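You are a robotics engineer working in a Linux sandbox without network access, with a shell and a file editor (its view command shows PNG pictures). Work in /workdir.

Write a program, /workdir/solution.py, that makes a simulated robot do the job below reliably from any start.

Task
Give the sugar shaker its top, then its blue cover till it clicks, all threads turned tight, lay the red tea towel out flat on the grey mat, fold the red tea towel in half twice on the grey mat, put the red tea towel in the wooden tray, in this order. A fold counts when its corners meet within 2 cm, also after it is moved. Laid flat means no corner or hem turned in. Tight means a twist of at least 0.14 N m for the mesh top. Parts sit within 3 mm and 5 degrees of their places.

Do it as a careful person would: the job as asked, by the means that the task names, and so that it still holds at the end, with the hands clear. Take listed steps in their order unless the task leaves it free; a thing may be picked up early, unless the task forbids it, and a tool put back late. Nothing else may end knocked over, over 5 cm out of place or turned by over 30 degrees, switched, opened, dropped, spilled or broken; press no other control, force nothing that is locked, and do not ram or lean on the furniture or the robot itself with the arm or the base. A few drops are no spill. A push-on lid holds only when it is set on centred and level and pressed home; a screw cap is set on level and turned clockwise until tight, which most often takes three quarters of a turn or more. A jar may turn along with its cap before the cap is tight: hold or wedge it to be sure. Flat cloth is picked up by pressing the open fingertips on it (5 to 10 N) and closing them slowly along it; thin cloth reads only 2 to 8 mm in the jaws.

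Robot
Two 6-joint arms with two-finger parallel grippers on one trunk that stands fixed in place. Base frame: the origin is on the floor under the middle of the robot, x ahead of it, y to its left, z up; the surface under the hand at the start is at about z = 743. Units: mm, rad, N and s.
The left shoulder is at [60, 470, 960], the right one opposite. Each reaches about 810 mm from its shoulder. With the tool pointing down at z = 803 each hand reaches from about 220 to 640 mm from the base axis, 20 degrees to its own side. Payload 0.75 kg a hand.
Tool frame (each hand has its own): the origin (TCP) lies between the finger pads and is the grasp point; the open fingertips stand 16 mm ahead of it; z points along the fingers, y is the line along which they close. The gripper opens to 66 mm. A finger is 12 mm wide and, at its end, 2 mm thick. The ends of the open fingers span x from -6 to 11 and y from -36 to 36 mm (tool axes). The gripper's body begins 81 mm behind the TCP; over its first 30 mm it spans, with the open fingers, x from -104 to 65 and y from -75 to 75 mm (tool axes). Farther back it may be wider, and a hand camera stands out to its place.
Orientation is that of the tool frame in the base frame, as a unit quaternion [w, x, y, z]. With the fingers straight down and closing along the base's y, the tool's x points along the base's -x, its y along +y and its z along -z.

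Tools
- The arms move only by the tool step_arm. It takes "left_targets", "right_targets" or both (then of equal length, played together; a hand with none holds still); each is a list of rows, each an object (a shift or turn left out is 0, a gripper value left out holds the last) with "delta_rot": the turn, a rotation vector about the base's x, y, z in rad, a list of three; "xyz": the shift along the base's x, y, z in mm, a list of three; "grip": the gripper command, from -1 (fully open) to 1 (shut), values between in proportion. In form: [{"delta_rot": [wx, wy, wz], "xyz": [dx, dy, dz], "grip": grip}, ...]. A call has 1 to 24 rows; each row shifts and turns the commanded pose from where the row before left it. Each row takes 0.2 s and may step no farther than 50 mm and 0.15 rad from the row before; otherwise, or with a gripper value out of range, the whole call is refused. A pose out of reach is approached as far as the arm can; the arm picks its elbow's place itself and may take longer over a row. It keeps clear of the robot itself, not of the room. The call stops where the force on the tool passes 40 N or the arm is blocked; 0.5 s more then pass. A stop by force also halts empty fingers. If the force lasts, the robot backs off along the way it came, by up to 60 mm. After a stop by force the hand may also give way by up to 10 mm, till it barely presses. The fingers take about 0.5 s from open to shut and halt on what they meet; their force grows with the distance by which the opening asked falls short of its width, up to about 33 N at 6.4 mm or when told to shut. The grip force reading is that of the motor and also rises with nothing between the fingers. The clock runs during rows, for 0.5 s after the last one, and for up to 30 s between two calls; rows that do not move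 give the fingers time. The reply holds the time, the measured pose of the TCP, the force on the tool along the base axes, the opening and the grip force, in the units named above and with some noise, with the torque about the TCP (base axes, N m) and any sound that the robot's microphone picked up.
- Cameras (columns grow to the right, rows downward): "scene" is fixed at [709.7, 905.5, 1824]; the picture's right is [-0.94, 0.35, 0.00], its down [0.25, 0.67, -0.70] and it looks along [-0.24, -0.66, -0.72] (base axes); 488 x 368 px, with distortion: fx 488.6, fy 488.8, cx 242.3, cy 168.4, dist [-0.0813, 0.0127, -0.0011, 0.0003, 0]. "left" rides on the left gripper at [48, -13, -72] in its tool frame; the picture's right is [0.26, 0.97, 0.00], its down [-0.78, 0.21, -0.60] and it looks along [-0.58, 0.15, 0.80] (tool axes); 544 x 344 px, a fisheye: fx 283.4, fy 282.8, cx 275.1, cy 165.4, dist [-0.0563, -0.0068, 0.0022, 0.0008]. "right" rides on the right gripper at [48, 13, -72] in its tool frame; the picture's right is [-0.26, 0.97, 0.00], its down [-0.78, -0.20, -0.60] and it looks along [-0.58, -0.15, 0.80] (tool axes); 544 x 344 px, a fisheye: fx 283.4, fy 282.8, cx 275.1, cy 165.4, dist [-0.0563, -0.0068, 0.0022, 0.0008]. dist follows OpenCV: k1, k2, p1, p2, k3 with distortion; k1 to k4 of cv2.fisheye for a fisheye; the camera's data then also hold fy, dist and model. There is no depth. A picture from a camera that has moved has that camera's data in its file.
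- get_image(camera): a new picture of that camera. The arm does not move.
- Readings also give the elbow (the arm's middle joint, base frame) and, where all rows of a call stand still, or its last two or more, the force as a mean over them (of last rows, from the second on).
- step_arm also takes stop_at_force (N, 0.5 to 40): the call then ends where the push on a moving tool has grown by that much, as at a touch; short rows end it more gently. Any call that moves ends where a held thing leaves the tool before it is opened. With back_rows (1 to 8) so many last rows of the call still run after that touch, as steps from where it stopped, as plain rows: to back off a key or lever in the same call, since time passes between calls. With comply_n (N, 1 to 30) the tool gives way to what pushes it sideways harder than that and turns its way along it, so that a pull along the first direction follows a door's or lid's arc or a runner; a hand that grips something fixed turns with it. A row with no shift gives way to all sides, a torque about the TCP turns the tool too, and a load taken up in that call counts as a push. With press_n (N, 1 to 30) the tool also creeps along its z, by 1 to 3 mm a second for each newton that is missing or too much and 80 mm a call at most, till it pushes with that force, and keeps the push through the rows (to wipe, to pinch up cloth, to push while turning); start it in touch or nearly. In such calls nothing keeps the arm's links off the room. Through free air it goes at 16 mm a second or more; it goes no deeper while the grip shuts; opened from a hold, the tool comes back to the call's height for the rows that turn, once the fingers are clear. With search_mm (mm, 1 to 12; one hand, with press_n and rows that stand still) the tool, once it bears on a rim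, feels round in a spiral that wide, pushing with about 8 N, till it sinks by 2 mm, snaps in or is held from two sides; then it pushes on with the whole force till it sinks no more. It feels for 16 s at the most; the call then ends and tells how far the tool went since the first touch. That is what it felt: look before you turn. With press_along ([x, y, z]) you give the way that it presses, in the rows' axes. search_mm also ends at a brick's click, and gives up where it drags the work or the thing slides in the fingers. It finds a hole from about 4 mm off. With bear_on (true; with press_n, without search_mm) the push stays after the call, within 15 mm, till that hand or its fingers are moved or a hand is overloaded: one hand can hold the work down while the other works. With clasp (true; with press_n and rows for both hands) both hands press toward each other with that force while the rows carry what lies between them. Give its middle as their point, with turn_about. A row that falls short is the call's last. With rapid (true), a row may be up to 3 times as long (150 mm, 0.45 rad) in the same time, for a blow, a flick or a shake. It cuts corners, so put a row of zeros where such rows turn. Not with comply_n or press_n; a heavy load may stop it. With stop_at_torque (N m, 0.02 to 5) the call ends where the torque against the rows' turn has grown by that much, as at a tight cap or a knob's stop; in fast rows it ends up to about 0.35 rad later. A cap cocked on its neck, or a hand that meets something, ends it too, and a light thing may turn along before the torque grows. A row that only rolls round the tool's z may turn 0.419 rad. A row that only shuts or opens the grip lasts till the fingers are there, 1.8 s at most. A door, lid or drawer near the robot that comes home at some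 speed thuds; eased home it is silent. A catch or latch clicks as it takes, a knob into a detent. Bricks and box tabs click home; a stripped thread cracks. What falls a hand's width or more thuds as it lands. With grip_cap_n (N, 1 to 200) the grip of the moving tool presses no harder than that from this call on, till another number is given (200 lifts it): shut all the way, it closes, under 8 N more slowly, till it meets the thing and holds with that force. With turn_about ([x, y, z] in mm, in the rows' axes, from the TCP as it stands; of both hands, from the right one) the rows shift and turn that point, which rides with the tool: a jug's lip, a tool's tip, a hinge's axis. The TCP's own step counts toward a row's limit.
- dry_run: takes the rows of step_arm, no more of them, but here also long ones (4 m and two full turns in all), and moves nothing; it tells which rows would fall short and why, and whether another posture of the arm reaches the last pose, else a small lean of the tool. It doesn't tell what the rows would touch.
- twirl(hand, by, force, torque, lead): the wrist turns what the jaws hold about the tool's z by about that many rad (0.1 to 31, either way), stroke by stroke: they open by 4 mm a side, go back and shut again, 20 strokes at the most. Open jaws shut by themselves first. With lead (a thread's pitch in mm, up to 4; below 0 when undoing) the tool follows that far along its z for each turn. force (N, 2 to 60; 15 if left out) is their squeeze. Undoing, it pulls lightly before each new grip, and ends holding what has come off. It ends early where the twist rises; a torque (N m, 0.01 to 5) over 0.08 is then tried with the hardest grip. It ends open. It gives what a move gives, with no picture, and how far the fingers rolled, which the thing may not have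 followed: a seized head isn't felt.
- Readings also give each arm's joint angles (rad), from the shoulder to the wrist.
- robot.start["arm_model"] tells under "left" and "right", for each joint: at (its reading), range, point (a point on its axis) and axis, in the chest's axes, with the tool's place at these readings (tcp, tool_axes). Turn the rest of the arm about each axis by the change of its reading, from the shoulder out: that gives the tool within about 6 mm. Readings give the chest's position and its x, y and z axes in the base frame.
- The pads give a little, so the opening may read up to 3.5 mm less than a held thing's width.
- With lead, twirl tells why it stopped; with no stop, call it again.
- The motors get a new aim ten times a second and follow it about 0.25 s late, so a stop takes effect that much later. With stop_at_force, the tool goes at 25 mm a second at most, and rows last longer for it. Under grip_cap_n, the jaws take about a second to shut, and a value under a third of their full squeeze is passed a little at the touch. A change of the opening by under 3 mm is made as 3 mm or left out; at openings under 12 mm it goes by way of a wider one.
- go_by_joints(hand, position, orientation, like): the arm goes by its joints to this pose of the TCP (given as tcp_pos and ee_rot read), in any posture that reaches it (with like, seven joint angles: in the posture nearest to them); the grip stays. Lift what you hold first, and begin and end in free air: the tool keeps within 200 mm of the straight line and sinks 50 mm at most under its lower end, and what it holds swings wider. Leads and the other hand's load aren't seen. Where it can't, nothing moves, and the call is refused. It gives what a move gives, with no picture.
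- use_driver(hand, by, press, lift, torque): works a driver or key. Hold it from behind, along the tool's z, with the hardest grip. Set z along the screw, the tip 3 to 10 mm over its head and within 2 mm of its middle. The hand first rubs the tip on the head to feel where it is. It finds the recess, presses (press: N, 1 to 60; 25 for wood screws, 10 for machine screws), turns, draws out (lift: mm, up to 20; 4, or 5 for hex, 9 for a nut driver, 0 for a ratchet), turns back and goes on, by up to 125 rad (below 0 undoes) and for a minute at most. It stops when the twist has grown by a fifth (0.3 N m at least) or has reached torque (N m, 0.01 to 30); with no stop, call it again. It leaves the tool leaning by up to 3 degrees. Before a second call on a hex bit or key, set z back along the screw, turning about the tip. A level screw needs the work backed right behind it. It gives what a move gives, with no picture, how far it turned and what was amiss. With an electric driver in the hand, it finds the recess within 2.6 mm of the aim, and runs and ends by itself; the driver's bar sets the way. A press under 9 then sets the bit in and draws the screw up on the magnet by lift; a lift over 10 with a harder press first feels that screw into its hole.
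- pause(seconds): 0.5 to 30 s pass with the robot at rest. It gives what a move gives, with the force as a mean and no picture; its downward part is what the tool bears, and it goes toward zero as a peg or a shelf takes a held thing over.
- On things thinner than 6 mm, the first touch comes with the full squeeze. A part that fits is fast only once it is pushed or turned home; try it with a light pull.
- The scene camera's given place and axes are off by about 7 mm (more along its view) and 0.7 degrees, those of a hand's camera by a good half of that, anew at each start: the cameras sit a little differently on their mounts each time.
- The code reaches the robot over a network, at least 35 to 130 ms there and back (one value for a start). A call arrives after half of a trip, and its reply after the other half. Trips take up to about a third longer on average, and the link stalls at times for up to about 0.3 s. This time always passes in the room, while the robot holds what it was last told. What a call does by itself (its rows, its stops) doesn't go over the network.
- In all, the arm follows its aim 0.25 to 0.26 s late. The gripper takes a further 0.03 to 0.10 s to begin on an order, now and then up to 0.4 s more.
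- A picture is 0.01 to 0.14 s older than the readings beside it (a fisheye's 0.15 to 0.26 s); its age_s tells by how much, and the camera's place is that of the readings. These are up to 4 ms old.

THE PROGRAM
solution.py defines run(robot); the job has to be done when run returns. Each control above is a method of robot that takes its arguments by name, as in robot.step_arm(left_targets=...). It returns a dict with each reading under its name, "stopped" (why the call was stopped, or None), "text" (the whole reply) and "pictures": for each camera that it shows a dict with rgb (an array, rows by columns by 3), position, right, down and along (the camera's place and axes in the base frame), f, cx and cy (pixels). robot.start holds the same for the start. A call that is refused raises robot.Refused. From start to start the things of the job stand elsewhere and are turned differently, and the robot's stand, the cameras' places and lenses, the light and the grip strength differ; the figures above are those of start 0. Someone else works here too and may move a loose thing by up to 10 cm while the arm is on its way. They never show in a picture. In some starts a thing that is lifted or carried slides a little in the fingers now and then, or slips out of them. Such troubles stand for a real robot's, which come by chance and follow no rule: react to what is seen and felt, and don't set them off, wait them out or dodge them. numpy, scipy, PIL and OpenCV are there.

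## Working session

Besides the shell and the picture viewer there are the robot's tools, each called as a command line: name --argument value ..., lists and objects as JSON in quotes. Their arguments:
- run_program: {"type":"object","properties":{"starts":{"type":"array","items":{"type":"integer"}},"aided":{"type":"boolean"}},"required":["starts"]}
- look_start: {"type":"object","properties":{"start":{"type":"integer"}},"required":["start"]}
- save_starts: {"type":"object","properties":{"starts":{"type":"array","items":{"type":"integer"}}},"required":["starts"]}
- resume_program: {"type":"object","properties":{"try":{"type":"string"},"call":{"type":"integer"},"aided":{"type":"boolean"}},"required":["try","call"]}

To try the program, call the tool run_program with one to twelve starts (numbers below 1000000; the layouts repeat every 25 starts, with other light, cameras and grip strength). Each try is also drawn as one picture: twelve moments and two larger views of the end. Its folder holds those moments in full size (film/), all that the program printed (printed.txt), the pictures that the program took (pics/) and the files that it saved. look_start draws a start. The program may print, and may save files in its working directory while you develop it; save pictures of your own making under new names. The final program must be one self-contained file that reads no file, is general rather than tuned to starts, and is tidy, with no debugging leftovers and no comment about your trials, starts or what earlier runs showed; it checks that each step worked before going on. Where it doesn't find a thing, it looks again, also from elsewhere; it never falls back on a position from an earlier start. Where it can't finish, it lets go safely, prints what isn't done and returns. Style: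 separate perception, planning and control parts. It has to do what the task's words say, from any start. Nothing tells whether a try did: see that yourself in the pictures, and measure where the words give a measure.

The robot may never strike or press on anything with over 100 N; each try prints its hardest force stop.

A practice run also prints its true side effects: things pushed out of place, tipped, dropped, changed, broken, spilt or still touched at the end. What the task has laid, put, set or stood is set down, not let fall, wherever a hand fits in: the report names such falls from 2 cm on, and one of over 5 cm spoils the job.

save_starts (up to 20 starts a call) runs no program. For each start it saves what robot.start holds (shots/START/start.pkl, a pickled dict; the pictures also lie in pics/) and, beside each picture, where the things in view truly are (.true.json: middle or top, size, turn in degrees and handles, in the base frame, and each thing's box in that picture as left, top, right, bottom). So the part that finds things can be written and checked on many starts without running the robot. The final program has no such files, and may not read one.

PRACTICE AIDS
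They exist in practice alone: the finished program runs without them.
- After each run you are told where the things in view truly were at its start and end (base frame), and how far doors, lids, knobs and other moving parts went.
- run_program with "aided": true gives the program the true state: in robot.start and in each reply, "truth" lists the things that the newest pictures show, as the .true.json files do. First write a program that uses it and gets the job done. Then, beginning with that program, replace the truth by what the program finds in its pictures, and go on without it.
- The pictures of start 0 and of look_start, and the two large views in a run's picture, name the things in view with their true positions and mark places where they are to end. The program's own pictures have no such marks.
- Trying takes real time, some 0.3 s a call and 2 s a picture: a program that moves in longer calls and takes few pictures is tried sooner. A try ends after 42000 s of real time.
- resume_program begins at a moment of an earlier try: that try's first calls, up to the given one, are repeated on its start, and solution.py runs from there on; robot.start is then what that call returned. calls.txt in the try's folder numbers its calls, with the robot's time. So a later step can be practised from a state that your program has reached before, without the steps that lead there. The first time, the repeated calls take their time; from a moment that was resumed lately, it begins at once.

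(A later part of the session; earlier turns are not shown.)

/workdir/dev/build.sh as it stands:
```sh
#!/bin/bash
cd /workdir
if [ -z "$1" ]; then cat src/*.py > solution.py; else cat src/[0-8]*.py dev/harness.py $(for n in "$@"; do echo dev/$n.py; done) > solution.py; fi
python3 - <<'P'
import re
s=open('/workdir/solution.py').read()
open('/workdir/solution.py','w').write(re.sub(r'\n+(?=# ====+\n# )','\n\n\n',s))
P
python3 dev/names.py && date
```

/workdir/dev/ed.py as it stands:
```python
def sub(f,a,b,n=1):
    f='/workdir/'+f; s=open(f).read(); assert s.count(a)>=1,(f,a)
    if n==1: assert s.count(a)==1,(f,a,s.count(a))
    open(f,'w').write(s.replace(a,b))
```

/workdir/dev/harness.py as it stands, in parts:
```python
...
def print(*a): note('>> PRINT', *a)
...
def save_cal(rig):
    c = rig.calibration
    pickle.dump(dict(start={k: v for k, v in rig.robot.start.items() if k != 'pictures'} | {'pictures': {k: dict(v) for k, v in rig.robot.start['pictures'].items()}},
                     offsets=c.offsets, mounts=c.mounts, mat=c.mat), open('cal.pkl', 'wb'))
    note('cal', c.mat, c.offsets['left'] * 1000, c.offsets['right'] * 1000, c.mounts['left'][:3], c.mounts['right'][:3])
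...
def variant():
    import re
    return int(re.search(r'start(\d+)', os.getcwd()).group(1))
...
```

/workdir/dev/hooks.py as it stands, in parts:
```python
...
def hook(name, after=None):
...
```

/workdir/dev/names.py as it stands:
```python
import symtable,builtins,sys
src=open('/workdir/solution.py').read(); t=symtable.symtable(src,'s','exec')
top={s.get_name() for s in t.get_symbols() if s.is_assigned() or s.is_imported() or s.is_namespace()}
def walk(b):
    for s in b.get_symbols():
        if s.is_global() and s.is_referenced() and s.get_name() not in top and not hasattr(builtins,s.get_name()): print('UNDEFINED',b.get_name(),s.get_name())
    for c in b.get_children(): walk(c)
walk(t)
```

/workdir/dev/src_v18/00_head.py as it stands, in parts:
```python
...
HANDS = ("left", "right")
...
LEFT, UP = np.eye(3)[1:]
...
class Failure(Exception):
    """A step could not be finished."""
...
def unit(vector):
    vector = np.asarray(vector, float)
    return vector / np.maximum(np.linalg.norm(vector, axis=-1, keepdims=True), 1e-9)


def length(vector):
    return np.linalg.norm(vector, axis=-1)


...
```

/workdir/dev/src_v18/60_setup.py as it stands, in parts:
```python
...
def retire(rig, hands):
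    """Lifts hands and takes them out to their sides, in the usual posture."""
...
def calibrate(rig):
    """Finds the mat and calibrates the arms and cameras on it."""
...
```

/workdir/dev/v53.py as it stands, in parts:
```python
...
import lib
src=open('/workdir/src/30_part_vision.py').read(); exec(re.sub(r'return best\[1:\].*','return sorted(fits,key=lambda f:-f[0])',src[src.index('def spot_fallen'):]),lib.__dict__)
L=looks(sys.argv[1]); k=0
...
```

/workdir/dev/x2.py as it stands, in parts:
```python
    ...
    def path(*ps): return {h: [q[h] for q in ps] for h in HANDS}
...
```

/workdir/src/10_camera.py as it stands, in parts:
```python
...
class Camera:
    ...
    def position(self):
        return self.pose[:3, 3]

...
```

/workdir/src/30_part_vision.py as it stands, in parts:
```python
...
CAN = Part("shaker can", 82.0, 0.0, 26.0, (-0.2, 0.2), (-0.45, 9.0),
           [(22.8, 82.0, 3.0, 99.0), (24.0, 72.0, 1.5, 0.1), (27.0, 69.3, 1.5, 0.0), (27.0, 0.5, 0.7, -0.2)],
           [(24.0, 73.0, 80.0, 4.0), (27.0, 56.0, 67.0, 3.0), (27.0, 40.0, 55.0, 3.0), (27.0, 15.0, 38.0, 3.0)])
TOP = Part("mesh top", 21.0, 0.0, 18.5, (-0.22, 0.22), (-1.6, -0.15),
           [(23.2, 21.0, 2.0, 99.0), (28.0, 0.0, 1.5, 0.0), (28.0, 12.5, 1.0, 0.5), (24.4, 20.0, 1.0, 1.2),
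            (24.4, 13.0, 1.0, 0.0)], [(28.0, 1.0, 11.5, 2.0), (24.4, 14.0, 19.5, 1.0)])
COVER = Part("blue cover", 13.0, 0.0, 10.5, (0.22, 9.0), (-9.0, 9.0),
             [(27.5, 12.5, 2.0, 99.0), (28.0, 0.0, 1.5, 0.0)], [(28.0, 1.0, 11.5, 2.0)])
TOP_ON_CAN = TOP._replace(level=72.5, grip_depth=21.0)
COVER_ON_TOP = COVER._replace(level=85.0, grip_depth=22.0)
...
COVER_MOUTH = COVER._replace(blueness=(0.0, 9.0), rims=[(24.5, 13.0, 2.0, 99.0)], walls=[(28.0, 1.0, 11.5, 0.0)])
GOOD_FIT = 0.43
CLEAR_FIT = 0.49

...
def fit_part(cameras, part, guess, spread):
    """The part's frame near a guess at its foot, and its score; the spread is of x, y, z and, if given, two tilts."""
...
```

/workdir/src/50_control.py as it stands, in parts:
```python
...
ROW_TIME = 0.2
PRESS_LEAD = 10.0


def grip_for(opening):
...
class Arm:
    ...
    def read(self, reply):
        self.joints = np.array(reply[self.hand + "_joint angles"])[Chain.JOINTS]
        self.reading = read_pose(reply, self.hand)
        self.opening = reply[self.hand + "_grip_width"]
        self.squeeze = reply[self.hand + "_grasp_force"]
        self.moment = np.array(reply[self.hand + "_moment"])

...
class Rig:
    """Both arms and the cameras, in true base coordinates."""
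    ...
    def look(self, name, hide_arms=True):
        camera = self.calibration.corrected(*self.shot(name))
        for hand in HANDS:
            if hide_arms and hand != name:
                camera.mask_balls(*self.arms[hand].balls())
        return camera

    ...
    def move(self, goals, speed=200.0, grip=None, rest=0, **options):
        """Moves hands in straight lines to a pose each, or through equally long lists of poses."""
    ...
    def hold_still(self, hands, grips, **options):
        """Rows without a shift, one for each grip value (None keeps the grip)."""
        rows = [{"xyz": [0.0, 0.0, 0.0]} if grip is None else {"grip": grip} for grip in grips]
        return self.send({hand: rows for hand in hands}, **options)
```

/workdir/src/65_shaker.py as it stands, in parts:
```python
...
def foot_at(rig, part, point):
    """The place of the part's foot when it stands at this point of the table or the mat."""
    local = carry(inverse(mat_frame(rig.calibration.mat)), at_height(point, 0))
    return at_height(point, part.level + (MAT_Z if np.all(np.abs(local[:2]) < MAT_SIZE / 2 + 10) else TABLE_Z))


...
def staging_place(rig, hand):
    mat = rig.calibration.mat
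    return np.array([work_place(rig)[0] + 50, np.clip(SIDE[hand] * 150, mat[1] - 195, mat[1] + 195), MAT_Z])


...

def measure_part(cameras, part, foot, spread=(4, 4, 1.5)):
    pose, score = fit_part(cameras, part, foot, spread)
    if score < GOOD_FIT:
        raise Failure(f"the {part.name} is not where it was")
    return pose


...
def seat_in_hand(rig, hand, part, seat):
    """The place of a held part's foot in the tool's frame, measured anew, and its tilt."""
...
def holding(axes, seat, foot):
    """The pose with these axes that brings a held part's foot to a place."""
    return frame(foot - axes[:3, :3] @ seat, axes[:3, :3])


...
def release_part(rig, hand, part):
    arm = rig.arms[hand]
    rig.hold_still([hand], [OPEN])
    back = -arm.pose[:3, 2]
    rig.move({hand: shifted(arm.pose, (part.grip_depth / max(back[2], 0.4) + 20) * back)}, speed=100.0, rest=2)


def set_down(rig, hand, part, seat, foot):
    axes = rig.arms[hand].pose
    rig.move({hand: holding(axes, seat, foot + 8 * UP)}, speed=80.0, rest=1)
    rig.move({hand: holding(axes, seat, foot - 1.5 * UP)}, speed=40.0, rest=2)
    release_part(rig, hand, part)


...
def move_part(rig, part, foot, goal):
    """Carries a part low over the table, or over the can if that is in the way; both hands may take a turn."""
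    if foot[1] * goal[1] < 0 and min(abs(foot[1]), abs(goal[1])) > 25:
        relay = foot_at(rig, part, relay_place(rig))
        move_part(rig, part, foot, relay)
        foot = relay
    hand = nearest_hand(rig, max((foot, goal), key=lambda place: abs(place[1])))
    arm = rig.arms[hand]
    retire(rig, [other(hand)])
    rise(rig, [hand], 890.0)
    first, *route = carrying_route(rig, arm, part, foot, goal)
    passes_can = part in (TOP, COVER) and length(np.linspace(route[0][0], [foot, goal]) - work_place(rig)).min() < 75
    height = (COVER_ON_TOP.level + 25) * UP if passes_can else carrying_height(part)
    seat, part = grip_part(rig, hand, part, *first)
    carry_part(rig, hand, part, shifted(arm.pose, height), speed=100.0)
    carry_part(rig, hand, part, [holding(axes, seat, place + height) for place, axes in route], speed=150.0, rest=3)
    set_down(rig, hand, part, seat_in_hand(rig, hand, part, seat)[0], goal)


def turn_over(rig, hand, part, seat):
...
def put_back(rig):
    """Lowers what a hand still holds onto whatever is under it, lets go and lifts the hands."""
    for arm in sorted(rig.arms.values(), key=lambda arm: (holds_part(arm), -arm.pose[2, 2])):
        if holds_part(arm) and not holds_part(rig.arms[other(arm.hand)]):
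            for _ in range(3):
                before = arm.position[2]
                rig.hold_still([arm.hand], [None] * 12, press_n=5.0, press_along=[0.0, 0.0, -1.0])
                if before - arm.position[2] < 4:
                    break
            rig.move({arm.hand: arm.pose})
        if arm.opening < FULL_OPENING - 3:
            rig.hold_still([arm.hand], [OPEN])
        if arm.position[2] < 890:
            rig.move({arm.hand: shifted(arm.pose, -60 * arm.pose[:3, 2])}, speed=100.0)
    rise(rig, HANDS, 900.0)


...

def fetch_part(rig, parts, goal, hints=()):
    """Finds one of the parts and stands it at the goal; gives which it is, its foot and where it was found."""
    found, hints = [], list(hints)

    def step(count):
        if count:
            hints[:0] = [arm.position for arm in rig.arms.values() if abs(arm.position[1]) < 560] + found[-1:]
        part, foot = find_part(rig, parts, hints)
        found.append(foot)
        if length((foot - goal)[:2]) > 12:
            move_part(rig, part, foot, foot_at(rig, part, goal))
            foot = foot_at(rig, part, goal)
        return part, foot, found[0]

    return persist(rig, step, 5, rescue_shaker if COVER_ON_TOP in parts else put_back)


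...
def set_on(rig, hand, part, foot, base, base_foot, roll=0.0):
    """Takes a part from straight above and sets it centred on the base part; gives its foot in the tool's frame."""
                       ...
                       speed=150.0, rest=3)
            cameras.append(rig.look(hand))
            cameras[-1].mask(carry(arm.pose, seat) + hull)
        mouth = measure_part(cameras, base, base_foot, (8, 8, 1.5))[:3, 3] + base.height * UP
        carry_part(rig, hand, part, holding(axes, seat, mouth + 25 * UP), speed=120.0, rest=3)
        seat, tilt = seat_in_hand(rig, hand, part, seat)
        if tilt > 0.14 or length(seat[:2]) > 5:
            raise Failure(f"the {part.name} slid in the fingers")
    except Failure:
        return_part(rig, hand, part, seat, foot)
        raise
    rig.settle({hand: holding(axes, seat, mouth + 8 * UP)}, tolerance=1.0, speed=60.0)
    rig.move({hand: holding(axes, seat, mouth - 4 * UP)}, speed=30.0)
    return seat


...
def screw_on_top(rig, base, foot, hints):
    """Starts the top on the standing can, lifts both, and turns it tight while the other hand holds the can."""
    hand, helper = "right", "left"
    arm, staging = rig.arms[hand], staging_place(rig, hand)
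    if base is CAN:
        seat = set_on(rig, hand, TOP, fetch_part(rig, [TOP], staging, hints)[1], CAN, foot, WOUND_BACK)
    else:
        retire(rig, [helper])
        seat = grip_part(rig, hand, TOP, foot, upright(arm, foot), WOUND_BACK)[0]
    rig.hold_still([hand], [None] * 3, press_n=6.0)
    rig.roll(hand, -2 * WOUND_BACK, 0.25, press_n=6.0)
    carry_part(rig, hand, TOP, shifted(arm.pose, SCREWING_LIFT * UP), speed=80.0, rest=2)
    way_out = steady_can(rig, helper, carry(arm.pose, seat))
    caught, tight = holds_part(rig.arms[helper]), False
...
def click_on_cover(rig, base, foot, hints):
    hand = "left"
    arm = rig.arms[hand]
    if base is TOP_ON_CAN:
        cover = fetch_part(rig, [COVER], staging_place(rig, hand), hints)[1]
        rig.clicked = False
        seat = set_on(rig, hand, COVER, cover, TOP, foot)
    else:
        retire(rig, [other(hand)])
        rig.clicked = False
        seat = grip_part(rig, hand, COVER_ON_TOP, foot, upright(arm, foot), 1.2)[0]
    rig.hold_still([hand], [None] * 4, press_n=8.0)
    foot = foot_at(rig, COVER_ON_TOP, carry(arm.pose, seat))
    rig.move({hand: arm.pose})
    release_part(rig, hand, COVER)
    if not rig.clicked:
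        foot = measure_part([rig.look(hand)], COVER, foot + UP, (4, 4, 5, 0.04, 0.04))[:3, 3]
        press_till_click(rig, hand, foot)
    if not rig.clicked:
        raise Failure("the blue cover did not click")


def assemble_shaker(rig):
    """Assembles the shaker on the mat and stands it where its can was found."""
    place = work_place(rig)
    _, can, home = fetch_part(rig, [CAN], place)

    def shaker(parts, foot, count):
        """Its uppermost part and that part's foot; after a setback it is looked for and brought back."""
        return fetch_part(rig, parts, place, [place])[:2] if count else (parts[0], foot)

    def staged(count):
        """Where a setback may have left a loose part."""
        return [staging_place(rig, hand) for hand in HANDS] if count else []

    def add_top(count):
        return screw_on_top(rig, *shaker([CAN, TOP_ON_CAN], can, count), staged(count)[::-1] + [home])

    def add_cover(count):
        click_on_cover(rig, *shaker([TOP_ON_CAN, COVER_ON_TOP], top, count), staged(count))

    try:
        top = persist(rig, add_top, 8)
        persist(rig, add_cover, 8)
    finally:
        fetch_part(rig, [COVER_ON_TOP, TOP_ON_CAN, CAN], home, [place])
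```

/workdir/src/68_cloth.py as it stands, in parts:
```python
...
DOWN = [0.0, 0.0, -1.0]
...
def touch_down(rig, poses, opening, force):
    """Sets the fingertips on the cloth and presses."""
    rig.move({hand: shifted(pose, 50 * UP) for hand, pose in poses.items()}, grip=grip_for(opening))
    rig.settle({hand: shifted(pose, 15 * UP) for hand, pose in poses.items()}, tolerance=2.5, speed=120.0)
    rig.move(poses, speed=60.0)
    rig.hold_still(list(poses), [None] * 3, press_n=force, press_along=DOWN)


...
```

```bash
cd /workdir && cp -r src dev/src_v19 && grep -n "DOWN" src/*.py | head -20; python3 - <<'P'
import sys
sys.path.insert(0,'dev')
from ed import sub
f='src/65_shaker.py'
sub('src/30_part_vision.py','GOOD_FIT = 0.43\n','SIDE_ON_FIT = 0.33\nGOOD_FIT = 0.43\n')
sub(f,'''def measure_part(cameras, part, foot, spread=(4, 4, 1.5)):
    pose, score = fit_part(cameras, part, foot, spread)
    if score < GOOD_FIT:
''','''def measure_part(cameras, part, foot, spread=(4, 4, 1.5)):
    """The frame of a part whose place is nearly known; less of its outline is asked of a view from the side."""
    pose, score = fit_part(cameras, part, foot, spread)
    steepness = max(unit(camera.position - foot - part.height * UP)[2] for camera in cameras)
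    if score < np.interp(steepness, (0.2, 0.6), (SIDE_ON_FIT, GOOD_FIT)):
''')
sub(f,'''def set_down(rig, hand, part, seat, foot):
    axes = rig.arms[hand].pose
    rig.move({hand: holding(axes, seat, foot + 8 * UP)}, speed=80.0, rest=1)
    rig.move({hand: holding(axes, seat, foot - 1.5 * UP)}, speed=40.0, rest=2)
    release_part(rig, hand, part)
''','''def touch_down(rig, hand):
    """Lowers a hand till what it holds stands on something; gives how far it sank."""
    arm = rig.arms[hand]
    heights = [arm.position[2]]
    for _ in range(3):
        rig.hold_still([hand], [None] * 12, press_n=5.0, press_along=DOWN)
        heights.append(arm.position[2])
        if heights[-2] - heights[-1] < 4:
            break
    rig.move({hand: arm.pose})
    return heights[0] - heights[-1]


def set_down(rig, hand, part, seat, foot):
    axes = rig.arms[hand].pose
    rig.move({hand: holding(axes, seat, foot + 8 * UP)}, speed=80.0, rest=1)
    rig.move({hand: holding(axes, seat, foot - 1.5 * UP)}, speed=40.0, rest=2)
    if part.level > 0 and touch_down(rig, hand) > 15:
        raise Failure(f"the can is no longer under the {part.name}")
    release_part(rig, hand, part)
''')
sub(f,'''            for _ in range(3):
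                before = arm.position[2]
                rig.hold_still([arm.hand], [None] * 12, press_n=5.0, press_along=[0.0, 0.0, -1.0])
                if before - arm.position[2] < 4:
                    break
            rig.move({arm.hand: arm.pose})
''','''            touch_down(rig, arm.hand)
''')
P
sed -n 1,30p src/68_cloth.py; grep -n "heard" -r runs/131_start1014/*.txt | head; ls runs/131_start1014
```

```text
src/68_cloth.py:9:DOWN = [0.0, 0.0, -1.0]
src/68_cloth.py:43:        stop = re.search(r"row (\d+).*left the tool", rig.send(rows, press_n=force, press_along=DOWN)["stopped"] or "")
src/68_cloth.py:61:    rig.hold_still(list(poses), [None] * 3, press_n=force, press_along=DOWN)
src/74_fold.py:94:    rig.hold_still([arm.hand], [None] * 3, press_n=4.0, press_along=DOWN, bear_on=True)
src/74_fold.py:171:    rig.hold_still([hand], [None] * 3, press_n=6.0, press_along=DOWN)

# ======================================================================================
# Planning: handling cloth
# ======================================================================================

PINCH_FORCE = 7.0
FIRM_GRIP = 14.0
THINNEST_GRIP, THICKEST_GRIP = 0.05, 25.0
DOWN = [0.0, 0.0, -1.0]


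def holds_cloth(arm):
    return THINNEST_GRIP < arm.opening < THICKEST_GRIP


def through(*stations):
    return {hand: [station[hand] for station in stations] for hand in stations[0]}


def pinch_pose(arm, point, closing):
    """Both fingertips on the table round a point, closing along a heading; None if out of reach."""
    azimuth = min(closing + np.pi / 2, closing - np.pi / 2, key=lambda angle: abs(wrap(angle - arm.bearing(point))))
    for lean in np.arange(0.0, 0.85, 0.05):
        pose = tip_pose(at_height(point, MAT_Z + 2), tool_pose(np.zeros(3), azimuth, lean))
        if arm.reaches(pose) and arm.reaches(shifted(pose, 50 * UP)):
            return pose
    return None


def pinch_inside(cloth, arm, opening):
calls.txt
film
film.png
pics
printed.txt
solution.py
```

```bash
cd /workdir && python3 - <<'P'
import sys
sys.path.insert(0,'dev')
from ed import sub
f='src/65_shaker.py'
sub('src/68_cloth.py','DOWN = [0.0, 0.0, -1.0]\n','')
sub('src/50_control.py','PRESS_LEAD = 10.0\n','PRESS_LEAD = 10.0\nDOWN = [0.0, 0.0, -1.0]\n')
sub(f,'''    set_down(rig, hand, part, seat_in_hand(rig, hand, part, seat)[0], goal)
''','''    set_down(rig, hand, part, seat_in_hand(rig, hand, part, seat)[0], goal)
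    measure_part([rig.look(hand)], part, goal)
''')
sub(f,'''def fetch_part(rig, parts, goal, hints=()):
    """Finds one of the parts and stands it at the goal; gives which it is, its foot and where it was found."""
''','''def fetch_part(rig, parts, goals, hints=()):
    """Finds one of the parts and stands it at its goal; gives which it is, its foot and where it was found."""
''')
sub(f,'''        found.append(foot)
        if length((foot - goal)[:2]) > 12:
            move_part(rig, part, foot, foot_at(rig, part, goal))
            foot = foot_at(rig, part, goal)
''','''        found.append(foot)
        goal = foot_at(rig, part, goals[parts.index(part)])
        if length((foot - goal)[:2]) > 12:
            move_part(rig, part, foot, goal)
            foot = goal
''')
sub(f,'fetch_part(rig, [TOP], staging, hints)','fetch_part(rig, [TOP], [staging], hints)')
sub(f,'fetch_part(rig, [COVER], staging_place(rig, hand), hints)','fetch_part(rig, [COVER], [staging_place(rig, hand)], hints)')
sub(f,'fetch_part(rig, [CAN], place)','fetch_part(rig, [CAN], [place])')
sub(f,'fetch_part(rig, parts, place, [place])','fetch_part(rig, parts, [place, place], [place])')
sub(f,'''        click_on_cover(rig, *shaker([TOP_ON_CAN, COVER_ON_TOP], top, count), staged(count))
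''','''        click_on_cover(rig, *shaker([TOP_ON_CAN, COVER_ON_TOP], top, count), staged(count))
        if fetch_part(rig, [COVER_ON_TOP, TOP_ON_CAN], [home, place], [place])[0] is TOP_ON_CAN:
            raise Failure("the blue cover came off")
''')
sub(f,'''    finally:
        fetch_part(rig, [COVER_ON_TOP, TOP_ON_CAN, CAN], home, [place])
''','''    except Failure:
        fetch_part(rig, [COVER_ON_TOP, TOP_ON_CAN, CAN], [home] * 3, [place])
        raise
''')
P
tail -32 src/65_shaker.py; cat dev/s6.py; cat dev/variant
```

```text
        press_till_click(rig, hand, foot)
    if not rig.clicked:
        raise Failure("the blue cover did not click")


def assemble_shaker(rig):
    """Assembles the shaker on the mat and stands it where its can was found."""
    place = work_place(rig)
    _, can, home = fetch_part(rig, [CAN], [place])

    def shaker(parts, foot, count):
        """Its uppermost part and that part's foot; after a setback it is looked for and brought back."""
        return fetch_part(rig, parts, [place, place], [place])[:2] if count else (parts[0], foot)

    def staged(count):
        """Where a setback may have left a loose part."""
        return [staging_place(rig, hand) for hand in HANDS] if count else []

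    def add_top(count):
        return screw_on_top(rig, *shaker([CAN, TOP_ON_CAN], can, count), staged(count)[::-1] + [home])

    def add_cover(count):
        click_on_cover(rig, *shaker([TOP_ON_CAN, COVER_ON_TOP], top, count), staged(count))
        if fetch_part(rig, [COVER_ON_TOP, TOP_ON_CAN], [home, place], [place])[0] is TOP_ON_CAN:
            raise Failure("the blue cover came off")

    try:
        top = persist(rig, add_top, 8)
        persist(rig, add_cover, 8)
    except Failure:
        fetch_part(rig, [COVER_ON_TOP, TOP_ON_CAN, CAN], [home] * 3, [place])
        raise
LIMIT = 900
for _n in ('move_part', 'turn_over', 'screw_on_top', 'click_on_cover', 'assemble_shaker'): hook(_n)
hook('lies_overturned', lambda r, cam, part, *a: f"{r} {thing(part.name)['tilt']}")
_set_on = set_on
DONE = set()
def set_on(rig, hand, part, foot, base, base_foot, roll=0.0):
    if part.name not in DONE:
        DONE.add(part.name)
        turn_over(rig, hand, part, grip_part(rig, hand, part, foot, upright(rig.arms[hand], foot), roll)[0])
        raise Failure('flipped on purpose')
    return _set_on(rig, hand, part, foot, base, base_foot, roll)
def experiment(robot):
    rig = Rig(robot); calibrate(rig); save_cal(rig)
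    assemble_shaker(rig); retire(rig, HANDS)
18 22 0.2
```

```bash
cd /workdir && cat > dev/s8.py <<'P'
LIMIT = 1500
for _n in ('move_part', 'turn_over', 'screw_on_top', 'click_on_cover', 'assemble_shaker'): hook(_n)
hook('touch_down', lambda r, *a: f"sank {r:.1f}")
hook('fit_part', lambda r, cams, part, guess, *a: f"{part.name} {part.level} score {r[1]:.2f} at {r[0][:3, 3]} guess {guess}")
FIRST = [variant() % 3 == 0]
_click = click_on_cover
def click_on_cover(rig, base, foot, hints):
    if not FIRST[0]: return _click(rig, base, foot, hints)
    cover = fetch_part(rig, [COVER], [staging_place(rig, 'left')], hints)[1]
    set_on(rig, 'left', COVER, cover, TOP, foot); release_part(rig, 'left', COVER)
_gp = grasp_pose
def grasp_pose(part, foot, axes):
    return _gp(COVER if FIRST[0] and part is COVER_ON_TOP else part, foot, axes)
_sd = set_down
def set_down(rig, hand, part, *a):
    if part is COVER_ON_TOP: FIRST[0] = False
    return _sd(rig, hand, part, *a)
def experiment(robot):
    rig = Rig(robot); calibrate(rig); save_cal(rig)
    assemble_shaker(rig); retire(rig, HANDS)
P
dev/build.sh hooks hooks2 s8
```

```text
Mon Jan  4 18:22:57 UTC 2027
```

run_program --starts '[400,401,402,403,404,405,406,407,408,409,410,411]' --aided true

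```text
start 400: the program ran to its end; ended at 317 s after 232 calls; force stops 0; side effects: shaker top is still touched; shaker cover is still touched; picture: runs/137_start400/film.png
truly, at the start (base frame, mm): shaker can middle [610.0, -385.0, 781.0], turned -101.0 degrees; mesh top middle [704.0, -457.0, 750.0], turned -82.0 degrees; blue cover middle [725.0, 241.0, 746.0], turned -55.0 degrees; red tea towel middle [428.0, 341.0, 762.0], its own corners [[390.0, 315.0, 742.0], [424.0, 227.0, 741.0], [496.0, 242.0, 770.0], [512.0, 443.0, 741.0]], 26% lying open; grey mat top [443.0, -60.0, 743.0], turned -90.0 degrees; linen tray top [399.0, -454.0, 745.0], turned -86.0 degrees; tea towel middle [68.0, 948.0, 913.0], its own corners [[-46.0, 781.0, 911.0], [-41.0, 783.0, 913.0], [-42.0, 790.0, 914.0], [-42.0, 794.0, 916.0]], 26% lying open; wooden tray middle [399.0, -454.0, 752.0], turned -86.0 degrees
truly, at the end (base frame, mm): shaker can middle [610.0, -385.0, 784.0], turned -121.0 degrees; mesh top middle [610.0, -386.0, 825.0], turned 163.0 degrees; blue cover middle [610.0, -386.0, 834.0], turned -106.0 degrees; red tea towel middle [428.0, 341.0, 762.0], its own corners [[390.0, 315.0, 742.0], [424.0, 227.0, 741.0], [496.0, 242.0, 770.0], [512.0, 443.0, 741.0]], 26% lying open; grey mat top [443.0, -60.0, 743.0], turned -90.0 degrees; linen tray top [399.0, -454.0, 745.0], turned -86.0 degrees; wooden tray middle [399.0, -454.0, 752.0], turned -86.0 degrees
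EXC TypeError("touch_down() missing 2 required positional arguments: 'opening' and 'force'")

start 401: the program ran to its end; ended at 272 s after 198 calls; force stops 0; side effects: shaker top is still touched; shaker cover is still touched; picture: runs/137_start401/film.png
truly, at the start (base frame, mm): shaker can middle [684.0, -273.0, 781.0], turned -67.0 degrees; mesh top middle [651.0, -395.0, 750.0], turned -125.0 degrees; blue cover middle [712.0, 242.0, 746.0], turned -71.0 degrees; red tea towel middle [428.0, 441.0, 762.0], its own corners [[390.0, 415.0, 742.0], [424.0, 327.0, 741.0], [496.0, 342.0, 770.0], [512.0, 543.0, 741.0]], 26% lying open; grey mat top [443.0, 40.0, 743.0], turned -90.0 degrees; linen tray top [411.0, -356.0, 745.0], turned -89.0 degrees; wooden tray middle [411.0, -356.0, 752.0], turned -89.0 degrees
truly, at the end (base frame, mm): shaker can middle [685.0, -275.0, 781.0], turned -87.0 degrees; mesh top middle [685.0, -275.0, 822.0], turned 47.0 degrees; blue cover middle [685.0, -275.0, 832.0], turned -113.0 degrees; red tea towel middle [428.0, 441.0, 762.0], its own corners [[390.0, 415.0, 742.0], [424.0, 327.0, 741.0], [496.0, 342.0, 770.0], [512.0, 543.0, 741.0]], 26% lying open; grey mat top [443.0, 40.0, 743.0], turned -90.0 degrees; linen tray top [411.0, -356.0, 745.0], turned -89.0 degrees; wooden tray middle [411.0, -356.0, 752.0], turned -89.0 degrees
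EXC TypeError("touch_down() missing 2 required positional arguments: 'opening' and 'force'")

start 402: the program ran to its end; ended at 290 s after 217 calls; force stops 0; side effects: shaker cover is still touched; picture: runs/137_start402/film.png
truly, at the start (base frame, mm): shaker can middle [715.0, -313.0, 781.0], turned -80.0 degrees; mesh top middle [632.0, -450.0, 750.0], turned -73.0 degrees; blue cover middle [704.0, 202.0, 746.0], turned -128.0 degrees; red tea towel middle [428.0, 341.0, 762.0], its own corners [[390.0, 315.0, 742.0], [424.0, 227.0, 741.0], [496.0, 242.0, 770.0], [512.0, 443.0, 741.0]], 26% lying open; grey mat top [443.0, -60.0, 743.0], turned -90.0 degrees; linen tray top [414.0, -475.0, 745.0], turned -89.0 degrees; wooden tray middle [414.0, -475.0, 752.0], turned -89.0 degrees; tea towel middle [68.0, 948.0, 913.0], its own corners [[-46.0, 781.0, 911.0], [-41.0, 783.0, 913.0], [-42.0, 790.0, 914.0], [-42.0, 794.0, 916.0]], 26% lying open
truly, at the end (base frame, mm): shaker can middle [324.0, -6.0, 784.0], turned -62.0 degrees; mesh top middle [324.0, -6.0, 825.0], turned 71.0 degrees; blue cover middle [717.0, -313.0, 829.0], turned -174.0 degrees; red tea towel middle [428.0, 341.0, 762.0], its own corners [[390.0, 315.0, 742.0], [424.0, 227.0, 741.0], [496.0, 242.0, 770.0], [512.0, 443.0, 741.0]], 26% lying open; grey mat top [443.0, -60.0, 743.0], turned -90.0 degrees; linen tray top [414.0, -475.0, 745.0], turned -89.0 degrees; wooden tray middle [414.0, -475.0, 752.0], turned -89.0 degrees
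EXC TypeError("touch_down() missing 2 required positional arguments: 'opening' and 'force'")

start 403: the program ran to its end; ended at 122 s after 90 calls; force stops 0; side effects: shaker top is still touched; picture: runs/137_start403/film.png
truly, at the start (base frame, mm): shaker can middle [628.0, -389.0, 781.0], turned -90.0 degrees; mesh top middle [660.0, -480.0, 750.0], turned -121.0 degrees; blue cover middle [703.0, 241.0, 746.0], turned -70.0 degrees; red tea towel middle [428.0, 341.0, 762.0], its own corners [[390.0, 315.0, 742.0], [424.0, 227.0, 741.0], [496.0, 242.0, 770.0], [512.0, 443.0, 741.0]], 26% lying open; grey mat top [443.0, -60.0, 743.0], turned -90.0 degrees; linen tray top [422.0, -446.0, 745.0], turned -89.0 degrees; tea towel middle [68.0, 948.0, 913.0], its own corners [[-46.0, 781.0, 911.0], [-41.0, 783.0, 913.0], [-42.0, 790.0, 914.0], [-42.0, 794.0, 916.0]], 26% lying open; wooden tray middle [422.0, -446.0, 752.0], turned -89.0 degrees
truly, at the end (base frame, mm): shaker can middle [322.0, 3.0, 784.0], turned -36.0 degrees; mesh top middle [369.0, -150.0, 783.0], turned -72.0 degrees; blue cover middle [703.0, 241.0, 746.0], turned -70.0 degrees; red tea towel middle [428.0, 341.0, 762.0], its own corners [[390.0, 315.0, 742.0], [424.0, 227.0, 741.0], [496.0, 242.0, 770.0], [512.0, 443.0, 741.0]], 26% lying open; grey mat top [443.0, -60.0, 743.0], turned -90.0 degrees; linen tray top [422.0, -446.0, 745.0], turned -89.0 degrees; wooden tray middle [422.0, -446.0, 752.0], turned -89.0 degrees
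EXC TypeError("touch_down() missing 2 required positional arguments: 'opening' and 'force'")

start 404: the program ran to its end; ended at 282 s after 204 calls; force stops 0; side effects: shaker top is still touched; shaker cover is still touched; picture: runs/137_start404/film.png
truly, at the start (base frame, mm): shaker can middle [657.0, -384.0, 781.0], turned -100.0 degrees; mesh top middle [618.0, -460.0, 750.0], turned -96.0 degrees; blue cover middle [580.0, 264.0, 746.0], turned -94.0 degrees; red tea towel middle [428.0, 341.0, 762.0], its own corners [[390.0, 315.0, 742.0], [424.0, 227.0, 741.0], [496.0, 242.0, 770.0], [512.0, 443.0, 741.0]], 26% lying open; grey mat top [443.0, -60.0, 743.0], turned -90.0 degrees; linen tray top [414.0, -473.0, 745.0], turned -92.0 degrees; wooden tray middle [414.0, -473.0, 752.0], turned -92.0 degrees
truly, at the end (base frame, mm): shaker can middle [660.0, -384.0, 789.0], turned -129.0 degrees; mesh top middle [659.0, -384.0, 830.0], turned 42.0 degrees; blue cover middle [659.0, -384.0, 839.0], turned 172.0 degrees; red tea towel middle [428.0, 341.0, 762.0], its own corners [[390.0, 315.0, 742.0], [424.0, 227.0, 741.0], [496.0, 242.0, 770.0], [512.0, 443.0, 741.0]], 26% lying open; grey mat top [443.0, -60.0, 743.0], turned -90.0 degrees; linen tray top [414.0, -473.0, 745.0], turned -92.0 degrees; wooden tray middle [414.0, -473.0, 752.0], turned -92.0 degrees
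EXC TypeError("touch_down() missing 2 required positional arguments: 'opening' and 'force'")

start 405: the program ran to its end; ended at 247 s after 176 calls; force stops 0; side effects: shaker cover is still touched; picture: runs/137_start405/film.png
truly, at the start (base frame, mm): shaker can middle [658.0, -365.0, 781.0], turned -97.0 degrees; mesh top middle [626.0, -484.0, 750.0], turned -113.0 degrees; blue cover middle [661.0, 194.0, 746.0], turned -85.0 degrees; red tea towel middle [428.0, 341.0, 762.0], its own corners [[390.0, 315.0, 742.0], [424.0, 227.0, 741.0], [496.0, 242.0, 770.0], [512.0, 443.0, 741.0]], 26% lying open; grey mat top [443.0, -60.0, 743.0], turned -90.0 degrees; linen tray top [414.0, -457.0, 745.0], turned -94.0 degrees; wooden tray middle [414.0, -457.0, 752.0], turned -94.0 degrees
truly, at the end (base frame, mm): shaker can middle [325.0, -2.0, 784.0], turned -54.0 degrees; mesh top middle [325.0, -2.0, 825.0], turned 114.0 degrees; blue cover middle [659.0, -364.0, 831.0], turned 179.0 degrees; red tea towel middle [428.0, 341.0, 762.0], its own corners [[390.0, 315.0, 742.0], [424.0, 227.0, 741.0], [496.0, 242.0, 770.0], [512.0, 443.0, 741.0]], 26% lying open; grey mat top [443.0, -60.0, 743.0], turned -90.0 degrees; linen tray top [414.0, -457.0, 745.0], turned -94.0 degrees; wooden tray middle [414.0, -457.0, 752.0], turned -94.0 degrees
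EXC TypeError("touch_down() missing 2 required positional arguments: 'opening' and 'force'")

start 406: the program ran to its end; ended at 263 s after 202 calls; force stops 0; side effects: shaker top is still touched; shaker cover is still touched; picture: runs/137_start406/film.png
truly, at the start (base frame, mm): shaker can middle [650.0, -357.0, 781.0], turned -68.0 degrees; mesh top middle [637.0, -458.0, 750.0], turned -71.0 degrees; blue cover middle [563.0, 267.0, 746.0], turned -122.0 degrees; red tea towel middle [428.0, 341.0, 762.0], its own corners [[390.0, 315.0, 742.0], [424.0, 227.0, 741.0], [496.0, 242.0, 770.0], [512.0, 443.0, 741.0]], 26% lying open; linen tray top [409.0, -456.0, 745.0], turned -93.0 degrees; wooden tray middle [409.0, -456.0, 752.0], turned -93.0 degrees
truly, at the end (base frame, mm): shaker can middle [650.0, -357.0, 781.0], turned -82.0 degrees; mesh top middle [650.0, -357.0, 822.0], turned 104.0 degrees; blue cover middle [650.0, -357.0, 831.0], turned 149.0 degrees; red tea towel middle [428.0, 341.0, 762.0], its own corners [[390.0, 315.0, 742.0], [424.0, 227.0, 741.0], [496.0, 242.0, 770.0], [512.0, 443.0, 741.0]], 26% lying open; grey mat top [443.0, -60.0, 743.0], turned -90.0 degrees; linen tray top [409.0, -456.0, 745.0], turned -93.0 degrees; wooden tray middle [409.0, -456.0, 752.0], turned -93.0 degrees
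EXC TypeError("touch_down() missing 2 required positional arguments: 'opening' and 'force'")

start 407: the program ran to its end; ended at 266 s after 204 calls; force stops 0; side effects: shaker top is still touched; shaker cover is still touched; picture: runs/137_start407/film.png
truly, at the start (base frame, mm): shaker can middle [717.0, -346.0, 781.0], turned -123.0 degrees; mesh top middle [654.0, -431.0, 750.0], turned -84.0 degrees; blue cover middle [570.0, 300.0, 746.0], turned -76.0 degrees; red tea towel middle [428.0, 341.0, 762.0], its own corners [[390.0, 316.0, 742.0], [424.0, 228.0, 741.0], [496.0, 242.0, 770.0], [512.0, 443.0, 741.0]], 26% lying open; grey mat top [443.0, -60.0, 743.0], turned -90.0 degrees; linen tray top [402.0, -469.0, 745.0], turned -86.0 degrees; wooden tray middle [402.0, -469.0, 752.0], turned -86.0 degrees
truly, at the end (base frame, mm): shaker can middle [715.0, -345.0, 781.0], turned -140.0 degrees; mesh top middle [715.0, -345.0, 822.0], turned 85.0 degrees; blue cover middle [715.0, -345.0, 832.0], turned -168.0 degrees; red tea towel middle [428.0, 341.0, 762.0], its own corners [[390.0, 316.0, 742.0], [424.0, 228.0, 741.0], [496.0, 242.0, 770.0], [512.0, 443.0, 741.0]], 26% lying open; grey mat top [443.0, -60.0, 743.0], turned -90.0 degrees; linen tray top [402.0, -469.0, 745.0], turned -86.0 degrees; wooden tray middle [402.0, -469.0, 752.0], turned -86.0 degrees
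EXC TypeError("touch_down() missing 2 required positional arguments: 'opening' and 'force'")

start 408: the program ran to its end; ended at 279 s after 203 calls; force stops 0; side effects: shaker cover is still touched; picture: runs/137_start408/film.png
truly, at the start (base frame, mm): shaker can middle [701.0, -293.0, 781.0], turned -64.0 degrees; mesh top middle [610.0, -383.0, 750.0], turned -90.0 degrees; blue cover middle [600.0, 270.0, 746.0], turned -71.0 degrees; red tea towel middle [428.0, 341.0, 762.0], its own corners [[390.0, 315.0, 742.0], [424.0, 227.0, 741.0], [496.0, 242.0, 770.0], [512.0, 443.0, 741.0]], 26% lying open; grey mat top [443.0, -60.0, 743.0], turned -90.0 degrees; linen tray top [403.0, -449.0, 745.0], turned -90.0 degrees; wooden tray middle [403.0, -449.0, 752.0], turned -90.0 degrees
truly, at the end (base frame, mm): shaker can middle [319.0, -7.0, 784.0], turned -67.0 degrees; mesh top middle [319.0, -7.0, 825.0], turned -94.0 degrees; blue cover middle [699.0, -292.0, 828.0], turned -157.0 degrees; red tea towel middle [428.0, 341.0, 762.0], its own corners [[390.0, 315.0, 742.0], [424.0, 227.0, 741.0], [496.0, 242.0, 770.0], [512.0, 443.0, 741.0]], 26% lying open; grey mat top [443.0, -60.0, 743.0], turned -90.0 degrees; linen tray top [403.0, -449.0, 745.0], turned -90.0 degrees; wooden tray middle [403.0, -449.0, 752.0], turned -90.0 degrees
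EXC TypeError("touch_down() missing 2 required positional arguments: 'opening' and 'force'")

start 409: the program ran to its end; ended at 255 s after 184 calls; force stops 0; side effects: shaker top is still touched; shaker cover is still touched; picture: runs/137_start409/film.png
truly, at the start (base frame, mm): shaker can middle [617.0, -393.0, 781.0], turned -74.0 degrees; mesh top middle [700.0, -420.0, 750.0], turned -77.0 degrees; blue cover middle [665.0, 281.0, 746.0], turned -110.0 degrees; red tea towel middle [428.0, 341.0, 762.0], its own corners [[390.0, 315.0, 742.0], [424.0, 227.0, 741.0], [496.0, 242.0, 770.0], [512.0, 443.0, 741.0]], 26% lying open; grey mat top [443.0, -60.0, 743.0], turned -90.0 degrees; linen tray top [403.0, -433.0, 745.0], turned -90.0 degrees; tea towel middle [68.0, 948.0, 913.0], its own corners [[-46.0, 781.0, 911.0], [-41.0, 783.0, 913.0], [-42.0, 790.0, 914.0], [-42.0, 794.0, 916.0]], 26% lying open; wooden tray middle [403.0, -433.0, 752.0], turned -90.0 degrees
truly, at the end (base frame, mm): shaker can middle [616.0, -396.0, 781.0], turned -92.0 degrees; mesh top middle [616.0, -396.0, 822.0], turned 91.0 degrees; blue cover middle [616.0, -396.0, 832.0], turned 153.0 degrees; red tea towel middle [428.0, 341.0, 762.0], its own corners [[390.0, 315.0, 742.0], [424.0, 227.0, 741.0], [496.0, 242.0, 770.0], [512.0, 443.0, 741.0]], 26% lying open; grey mat top [443.0, -60.0, 743.0], turned -90.0 degrees; linen tray top [403.0, -433.0, 745.0], turned -90.0 degrees; wooden tray middle [403.0, -433.0, 752.0], turned -90.0 degrees
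EXC TypeError("touch_down() missing 2 required positional arguments: 'opening' and 'force'")

start 410: the program ran to its end; ended at 273 s after 195 calls; force stops 0; side effects: shaker top is still touched; shaker cover is still touched; picture: runs/137_start410/film.png
truly, at the start (base frame, mm): shaker can middle [689.0, -367.0, 781.0], turned -113.0 degrees; mesh top middle [706.0, -465.0, 750.0], turned -90.0 degrees; blue cover middle [607.0, 295.0, 746.0], turned -61.0 degrees; red tea towel middle [428.0, 341.0, 762.0], its own corners [[390.0, 315.0, 742.0], [424.0, 227.0, 741.0], [496.0, 242.0, 770.0], [512.0, 443.0, 741.0]], 26% lying open; grey mat top [443.0, -60.0, 743.0], turned -90.0 degrees; linen tray top [408.0, -473.0, 745.0], turned -100.0 degrees; wooden tray middle [408.0, -473.0, 752.0], turned -100.0 degrees
truly, at the end (base frame, mm): shaker can middle [691.0, -369.0, 781.0], turned -129.0 degrees; mesh top middle [691.0, -369.0, 822.0], turned 78.0 degrees; blue cover middle [691.0, -369.0, 832.0], turned -155.0 degrees; red tea towel middle [428.0, 341.0, 762.0], its own corners [[390.0, 315.0, 742.0], [424.0, 227.0, 741.0], [496.0, 242.0, 770.0], [512.0, 443.0, 741.0]], 26% lying open; grey mat top [443.0, -60.0, 743.0], turned -90.0 degrees; linen tray top [408.0, -473.0, 745.0], turned -100.0 degrees; wooden tray middle [408.0, -473.0, 752.0], turned -100.0 degrees
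EXC TypeError("touch_down() missing 2 required positional arguments: 'opening' and 'force'")

start 411: the program ran to its end; ended at 258 s after 195 calls; force stops 0; side effects: shaker cover is still touched; picture: runs/137_start411/film.png
truly, at the start (base frame, mm): shaker can middle [625.0, -351.0, 781.0], turned -95.0 degrees; mesh top middle [605.0, -514.0, 750.0], turned -123.0 degrees; blue cover middle [568.0, 251.0, 746.0], turned -97.0 degrees; red tea towel middle [428.0, 341.0, 762.0], its own corners [[390.0, 315.0, 742.0], [424.0, 227.0, 741.0], [496.0, 242.0, 770.0], [512.0, 443.0, 741.0]], 26% lying open; grey mat top [443.0, -60.0, 743.0], turned -90.0 degrees; linen tray top [408.0, -452.0, 745.0], turned -91.0 degrees; tea towel middle [68.0, 948.0, 913.0], its own corners [[-46.0, 781.0, 911.0], [-41.0, 783.0, 913.0], [-42.0, 790.0, 914.0], [-42.0, 794.0, 916.0]], 26% lying open; wooden tray middle [408.0, -452.0, 752.0], turned -91.0 degrees
truly, at the end (base frame, mm): shaker can middle [322.0, -4.0, 784.0], turned -59.0 degrees; mesh top middle [322.0, -4.0, 825.0], turned 109.0 degrees; blue cover middle [624.0, -351.0, 826.0], turned 177.0 degrees; red tea towel middle [428.0, 341.0, 762.0], its own corners [[390.0, 315.0, 742.0], [424.0, 227.0, 741.0], [496.0, 242.0, 770.0], [512.0, 443.0, 741.0]], 26% lying open; grey mat top [443.0, -60.0, 743.0], turned -90.0 degrees; linen tray top [408.0, -452.0, 745.0], turned -91.0 degrees; wooden tray middle [408.0, -452.0, 752.0], turned -91.0 degrees; tea towel middle [68.0, 948.0, 913.0], its own corners [[-46.0, 781.0, 911.0], [-41.0, 783.0, 913.0], [-42.0, 790.0, 914.0], [-42.0, 794.0, 916.0]], 26% lying open
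EXC TypeError("touch_down() missing 2 required positional arguments: 'opening' and 'force'")
```

```bash
cd /workdir && sed -i 's/touch_down/lower_till_borne/g' src/65_shaker.py dev/s8.py && cat dev/names.py && cat >> dev/names.py <<'P'
import ast as _ast, glob as _glob, collections as _c
_n = _c.Counter()
for _f in sorted(_glob.glob('/workdir/src/*.py')):
    for _x in _ast.parse(open(_f).read()).body:
        if isinstance(_x, (_ast.FunctionDef, _ast.ClassDef)): _n[_x.name] += 1
        elif isinstance(_x, _ast.Assign):
            for _y in _ast.walk(_x.targets[0]):
                if isinstance(_y, _ast.Name): _n[_y.id] += 1
for _k, _v in _n.items():
    if _v > 1: print('DUPLICATE', _k)
P
dev/build.sh hooks hooks2 s8; grep -h ">>" runs/137_start403/log.txt | tail -8 | cut -c1-200; grep -H "PRINT" runs/137_*/log.txt; for s in runs/137_*; do grep -B1 "< move_part" $s/log.txt | grep fit_part | cut -d' ' -f6-11; done | sort | awk '{print}' | tr '\n' ';'
```

```text
import symtable,builtins,sys
src=open('/workdir/solution.py').read(); t=symtable.symtable(src,'s','exec')
top={s.get_name() for s in t.get_symbols() if s.is_assigned() or s.is_imported() or s.is_namespace()}
def walk(b):
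    for s in b.get_symbols():
        if s.is_global() and s.is_referenced() and s.get_name() not in top and not hasattr(builtins,s.get_name()): print('UNDEFINED',b.get_name(),s.get_name())
    for c in b.get_children(): walk(c)
walk(t)
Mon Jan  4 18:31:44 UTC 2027
[73 100s] >> < fit_part mesh top 0.0 score 0.58 at [ 373.7 -149.5  742.7] guess [ 372.4 -150.   743. ]
[73 100s] >> < move_part 
[77 105s] >> < fit_part mesh top 0.0 score 0.65 at [ 373.9 -148.5  743.3] guess [ 372.4 -150.   743. ]
[80 108s] >> < fit_part mesh top 0.0 score 0.55 at [ 382.4 -148.   743.2] guess [ 373.9 -148.5  743. ]
[87 116s] >> < fit_part shaker can 0.0 score 0.70 at [322.2   1.  742.8] guess [322.4   0.  743. ]
[89 119s] >> < fit_part mesh top 0.0 score 0.61 at [320.7  -3.8 854.7] guess [324.2   1.5 850.7]
[90 122s] >> < screw_on_top FAILED the mesh top slid in the fingers
[90 122s] >> PRINT Setback: the mesh top slid in the fingers
runs/137_start400/log.txt:[65 87s] >> PRINT Setback: the mesh top is not where it was
runs/137_start402/log.txt:[46 61s] >> PRINT Setback: the shaker can is not where it was
runs/137_start402/log.txt:[154 210s] >> PRINT Setback: the fingers did not get round the blue cover
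runs/137_start403/log.txt:[90 122s] >> PRINT Setback: the mesh top slid in the fingers
runs/137_start408/log.txt:[142 202s] >> PRINT Setback: the blue cover is not where it was
blue cover 0.0 score 0.00 at;blue cover 0.0 score 0.79 at;blue cover 0.0 score 0.80 at;blue cover 0.0 score 0.80 at;blue cover 0.0 score 0.80 at;blue cover 0.0 score 0.81 at;blue cover 0.0 score 0.84 at;blue cover 0.0 score 0.85 at;blue cover 0.0 score 0.85 at;blue cover 0.0 score 0.85 at;blue cover 0.0 score 0.86 at;blue cover 0.0 score 0.87 at;mesh top 0.0 score 0.18 at;mesh top 0.0 score 0.50 at;mesh top 0.0 score 0.52 at;mesh top 0.0 score 0.54 at;mesh top 0.0 score 0.54 at;mesh top 0.0 score 0.55 at;mesh top 0.0 score 0.55 at;mesh top 0.0 score 0.57 at;mesh top 0.0 score 0.58 at;mesh top 0.0 score 0.60 at;mesh top 0.0 score 0.60 at;mesh top 0.0 score 0.61 at;mesh top 0.0 score 0.61 at;shaker can 0.0 score 0.42 at;shaker can 0.0 score 0.47 at;shaker can 0.0 score 0.50 at;shaker can 0.0 score 0.50 at;shaker can 0.0 score 0.70 at;shaker can 0.0 score 0.77 at;shaker can 0.0 score 0.80 at;shaker can 0.0 score 0.82 at;shaker can 0.0 score 0.83 at;shaker can 0.0 score 0.84 at;shaker can 0.0 score 0.85 at;shaker can 0.0 score 0.87 at;
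```

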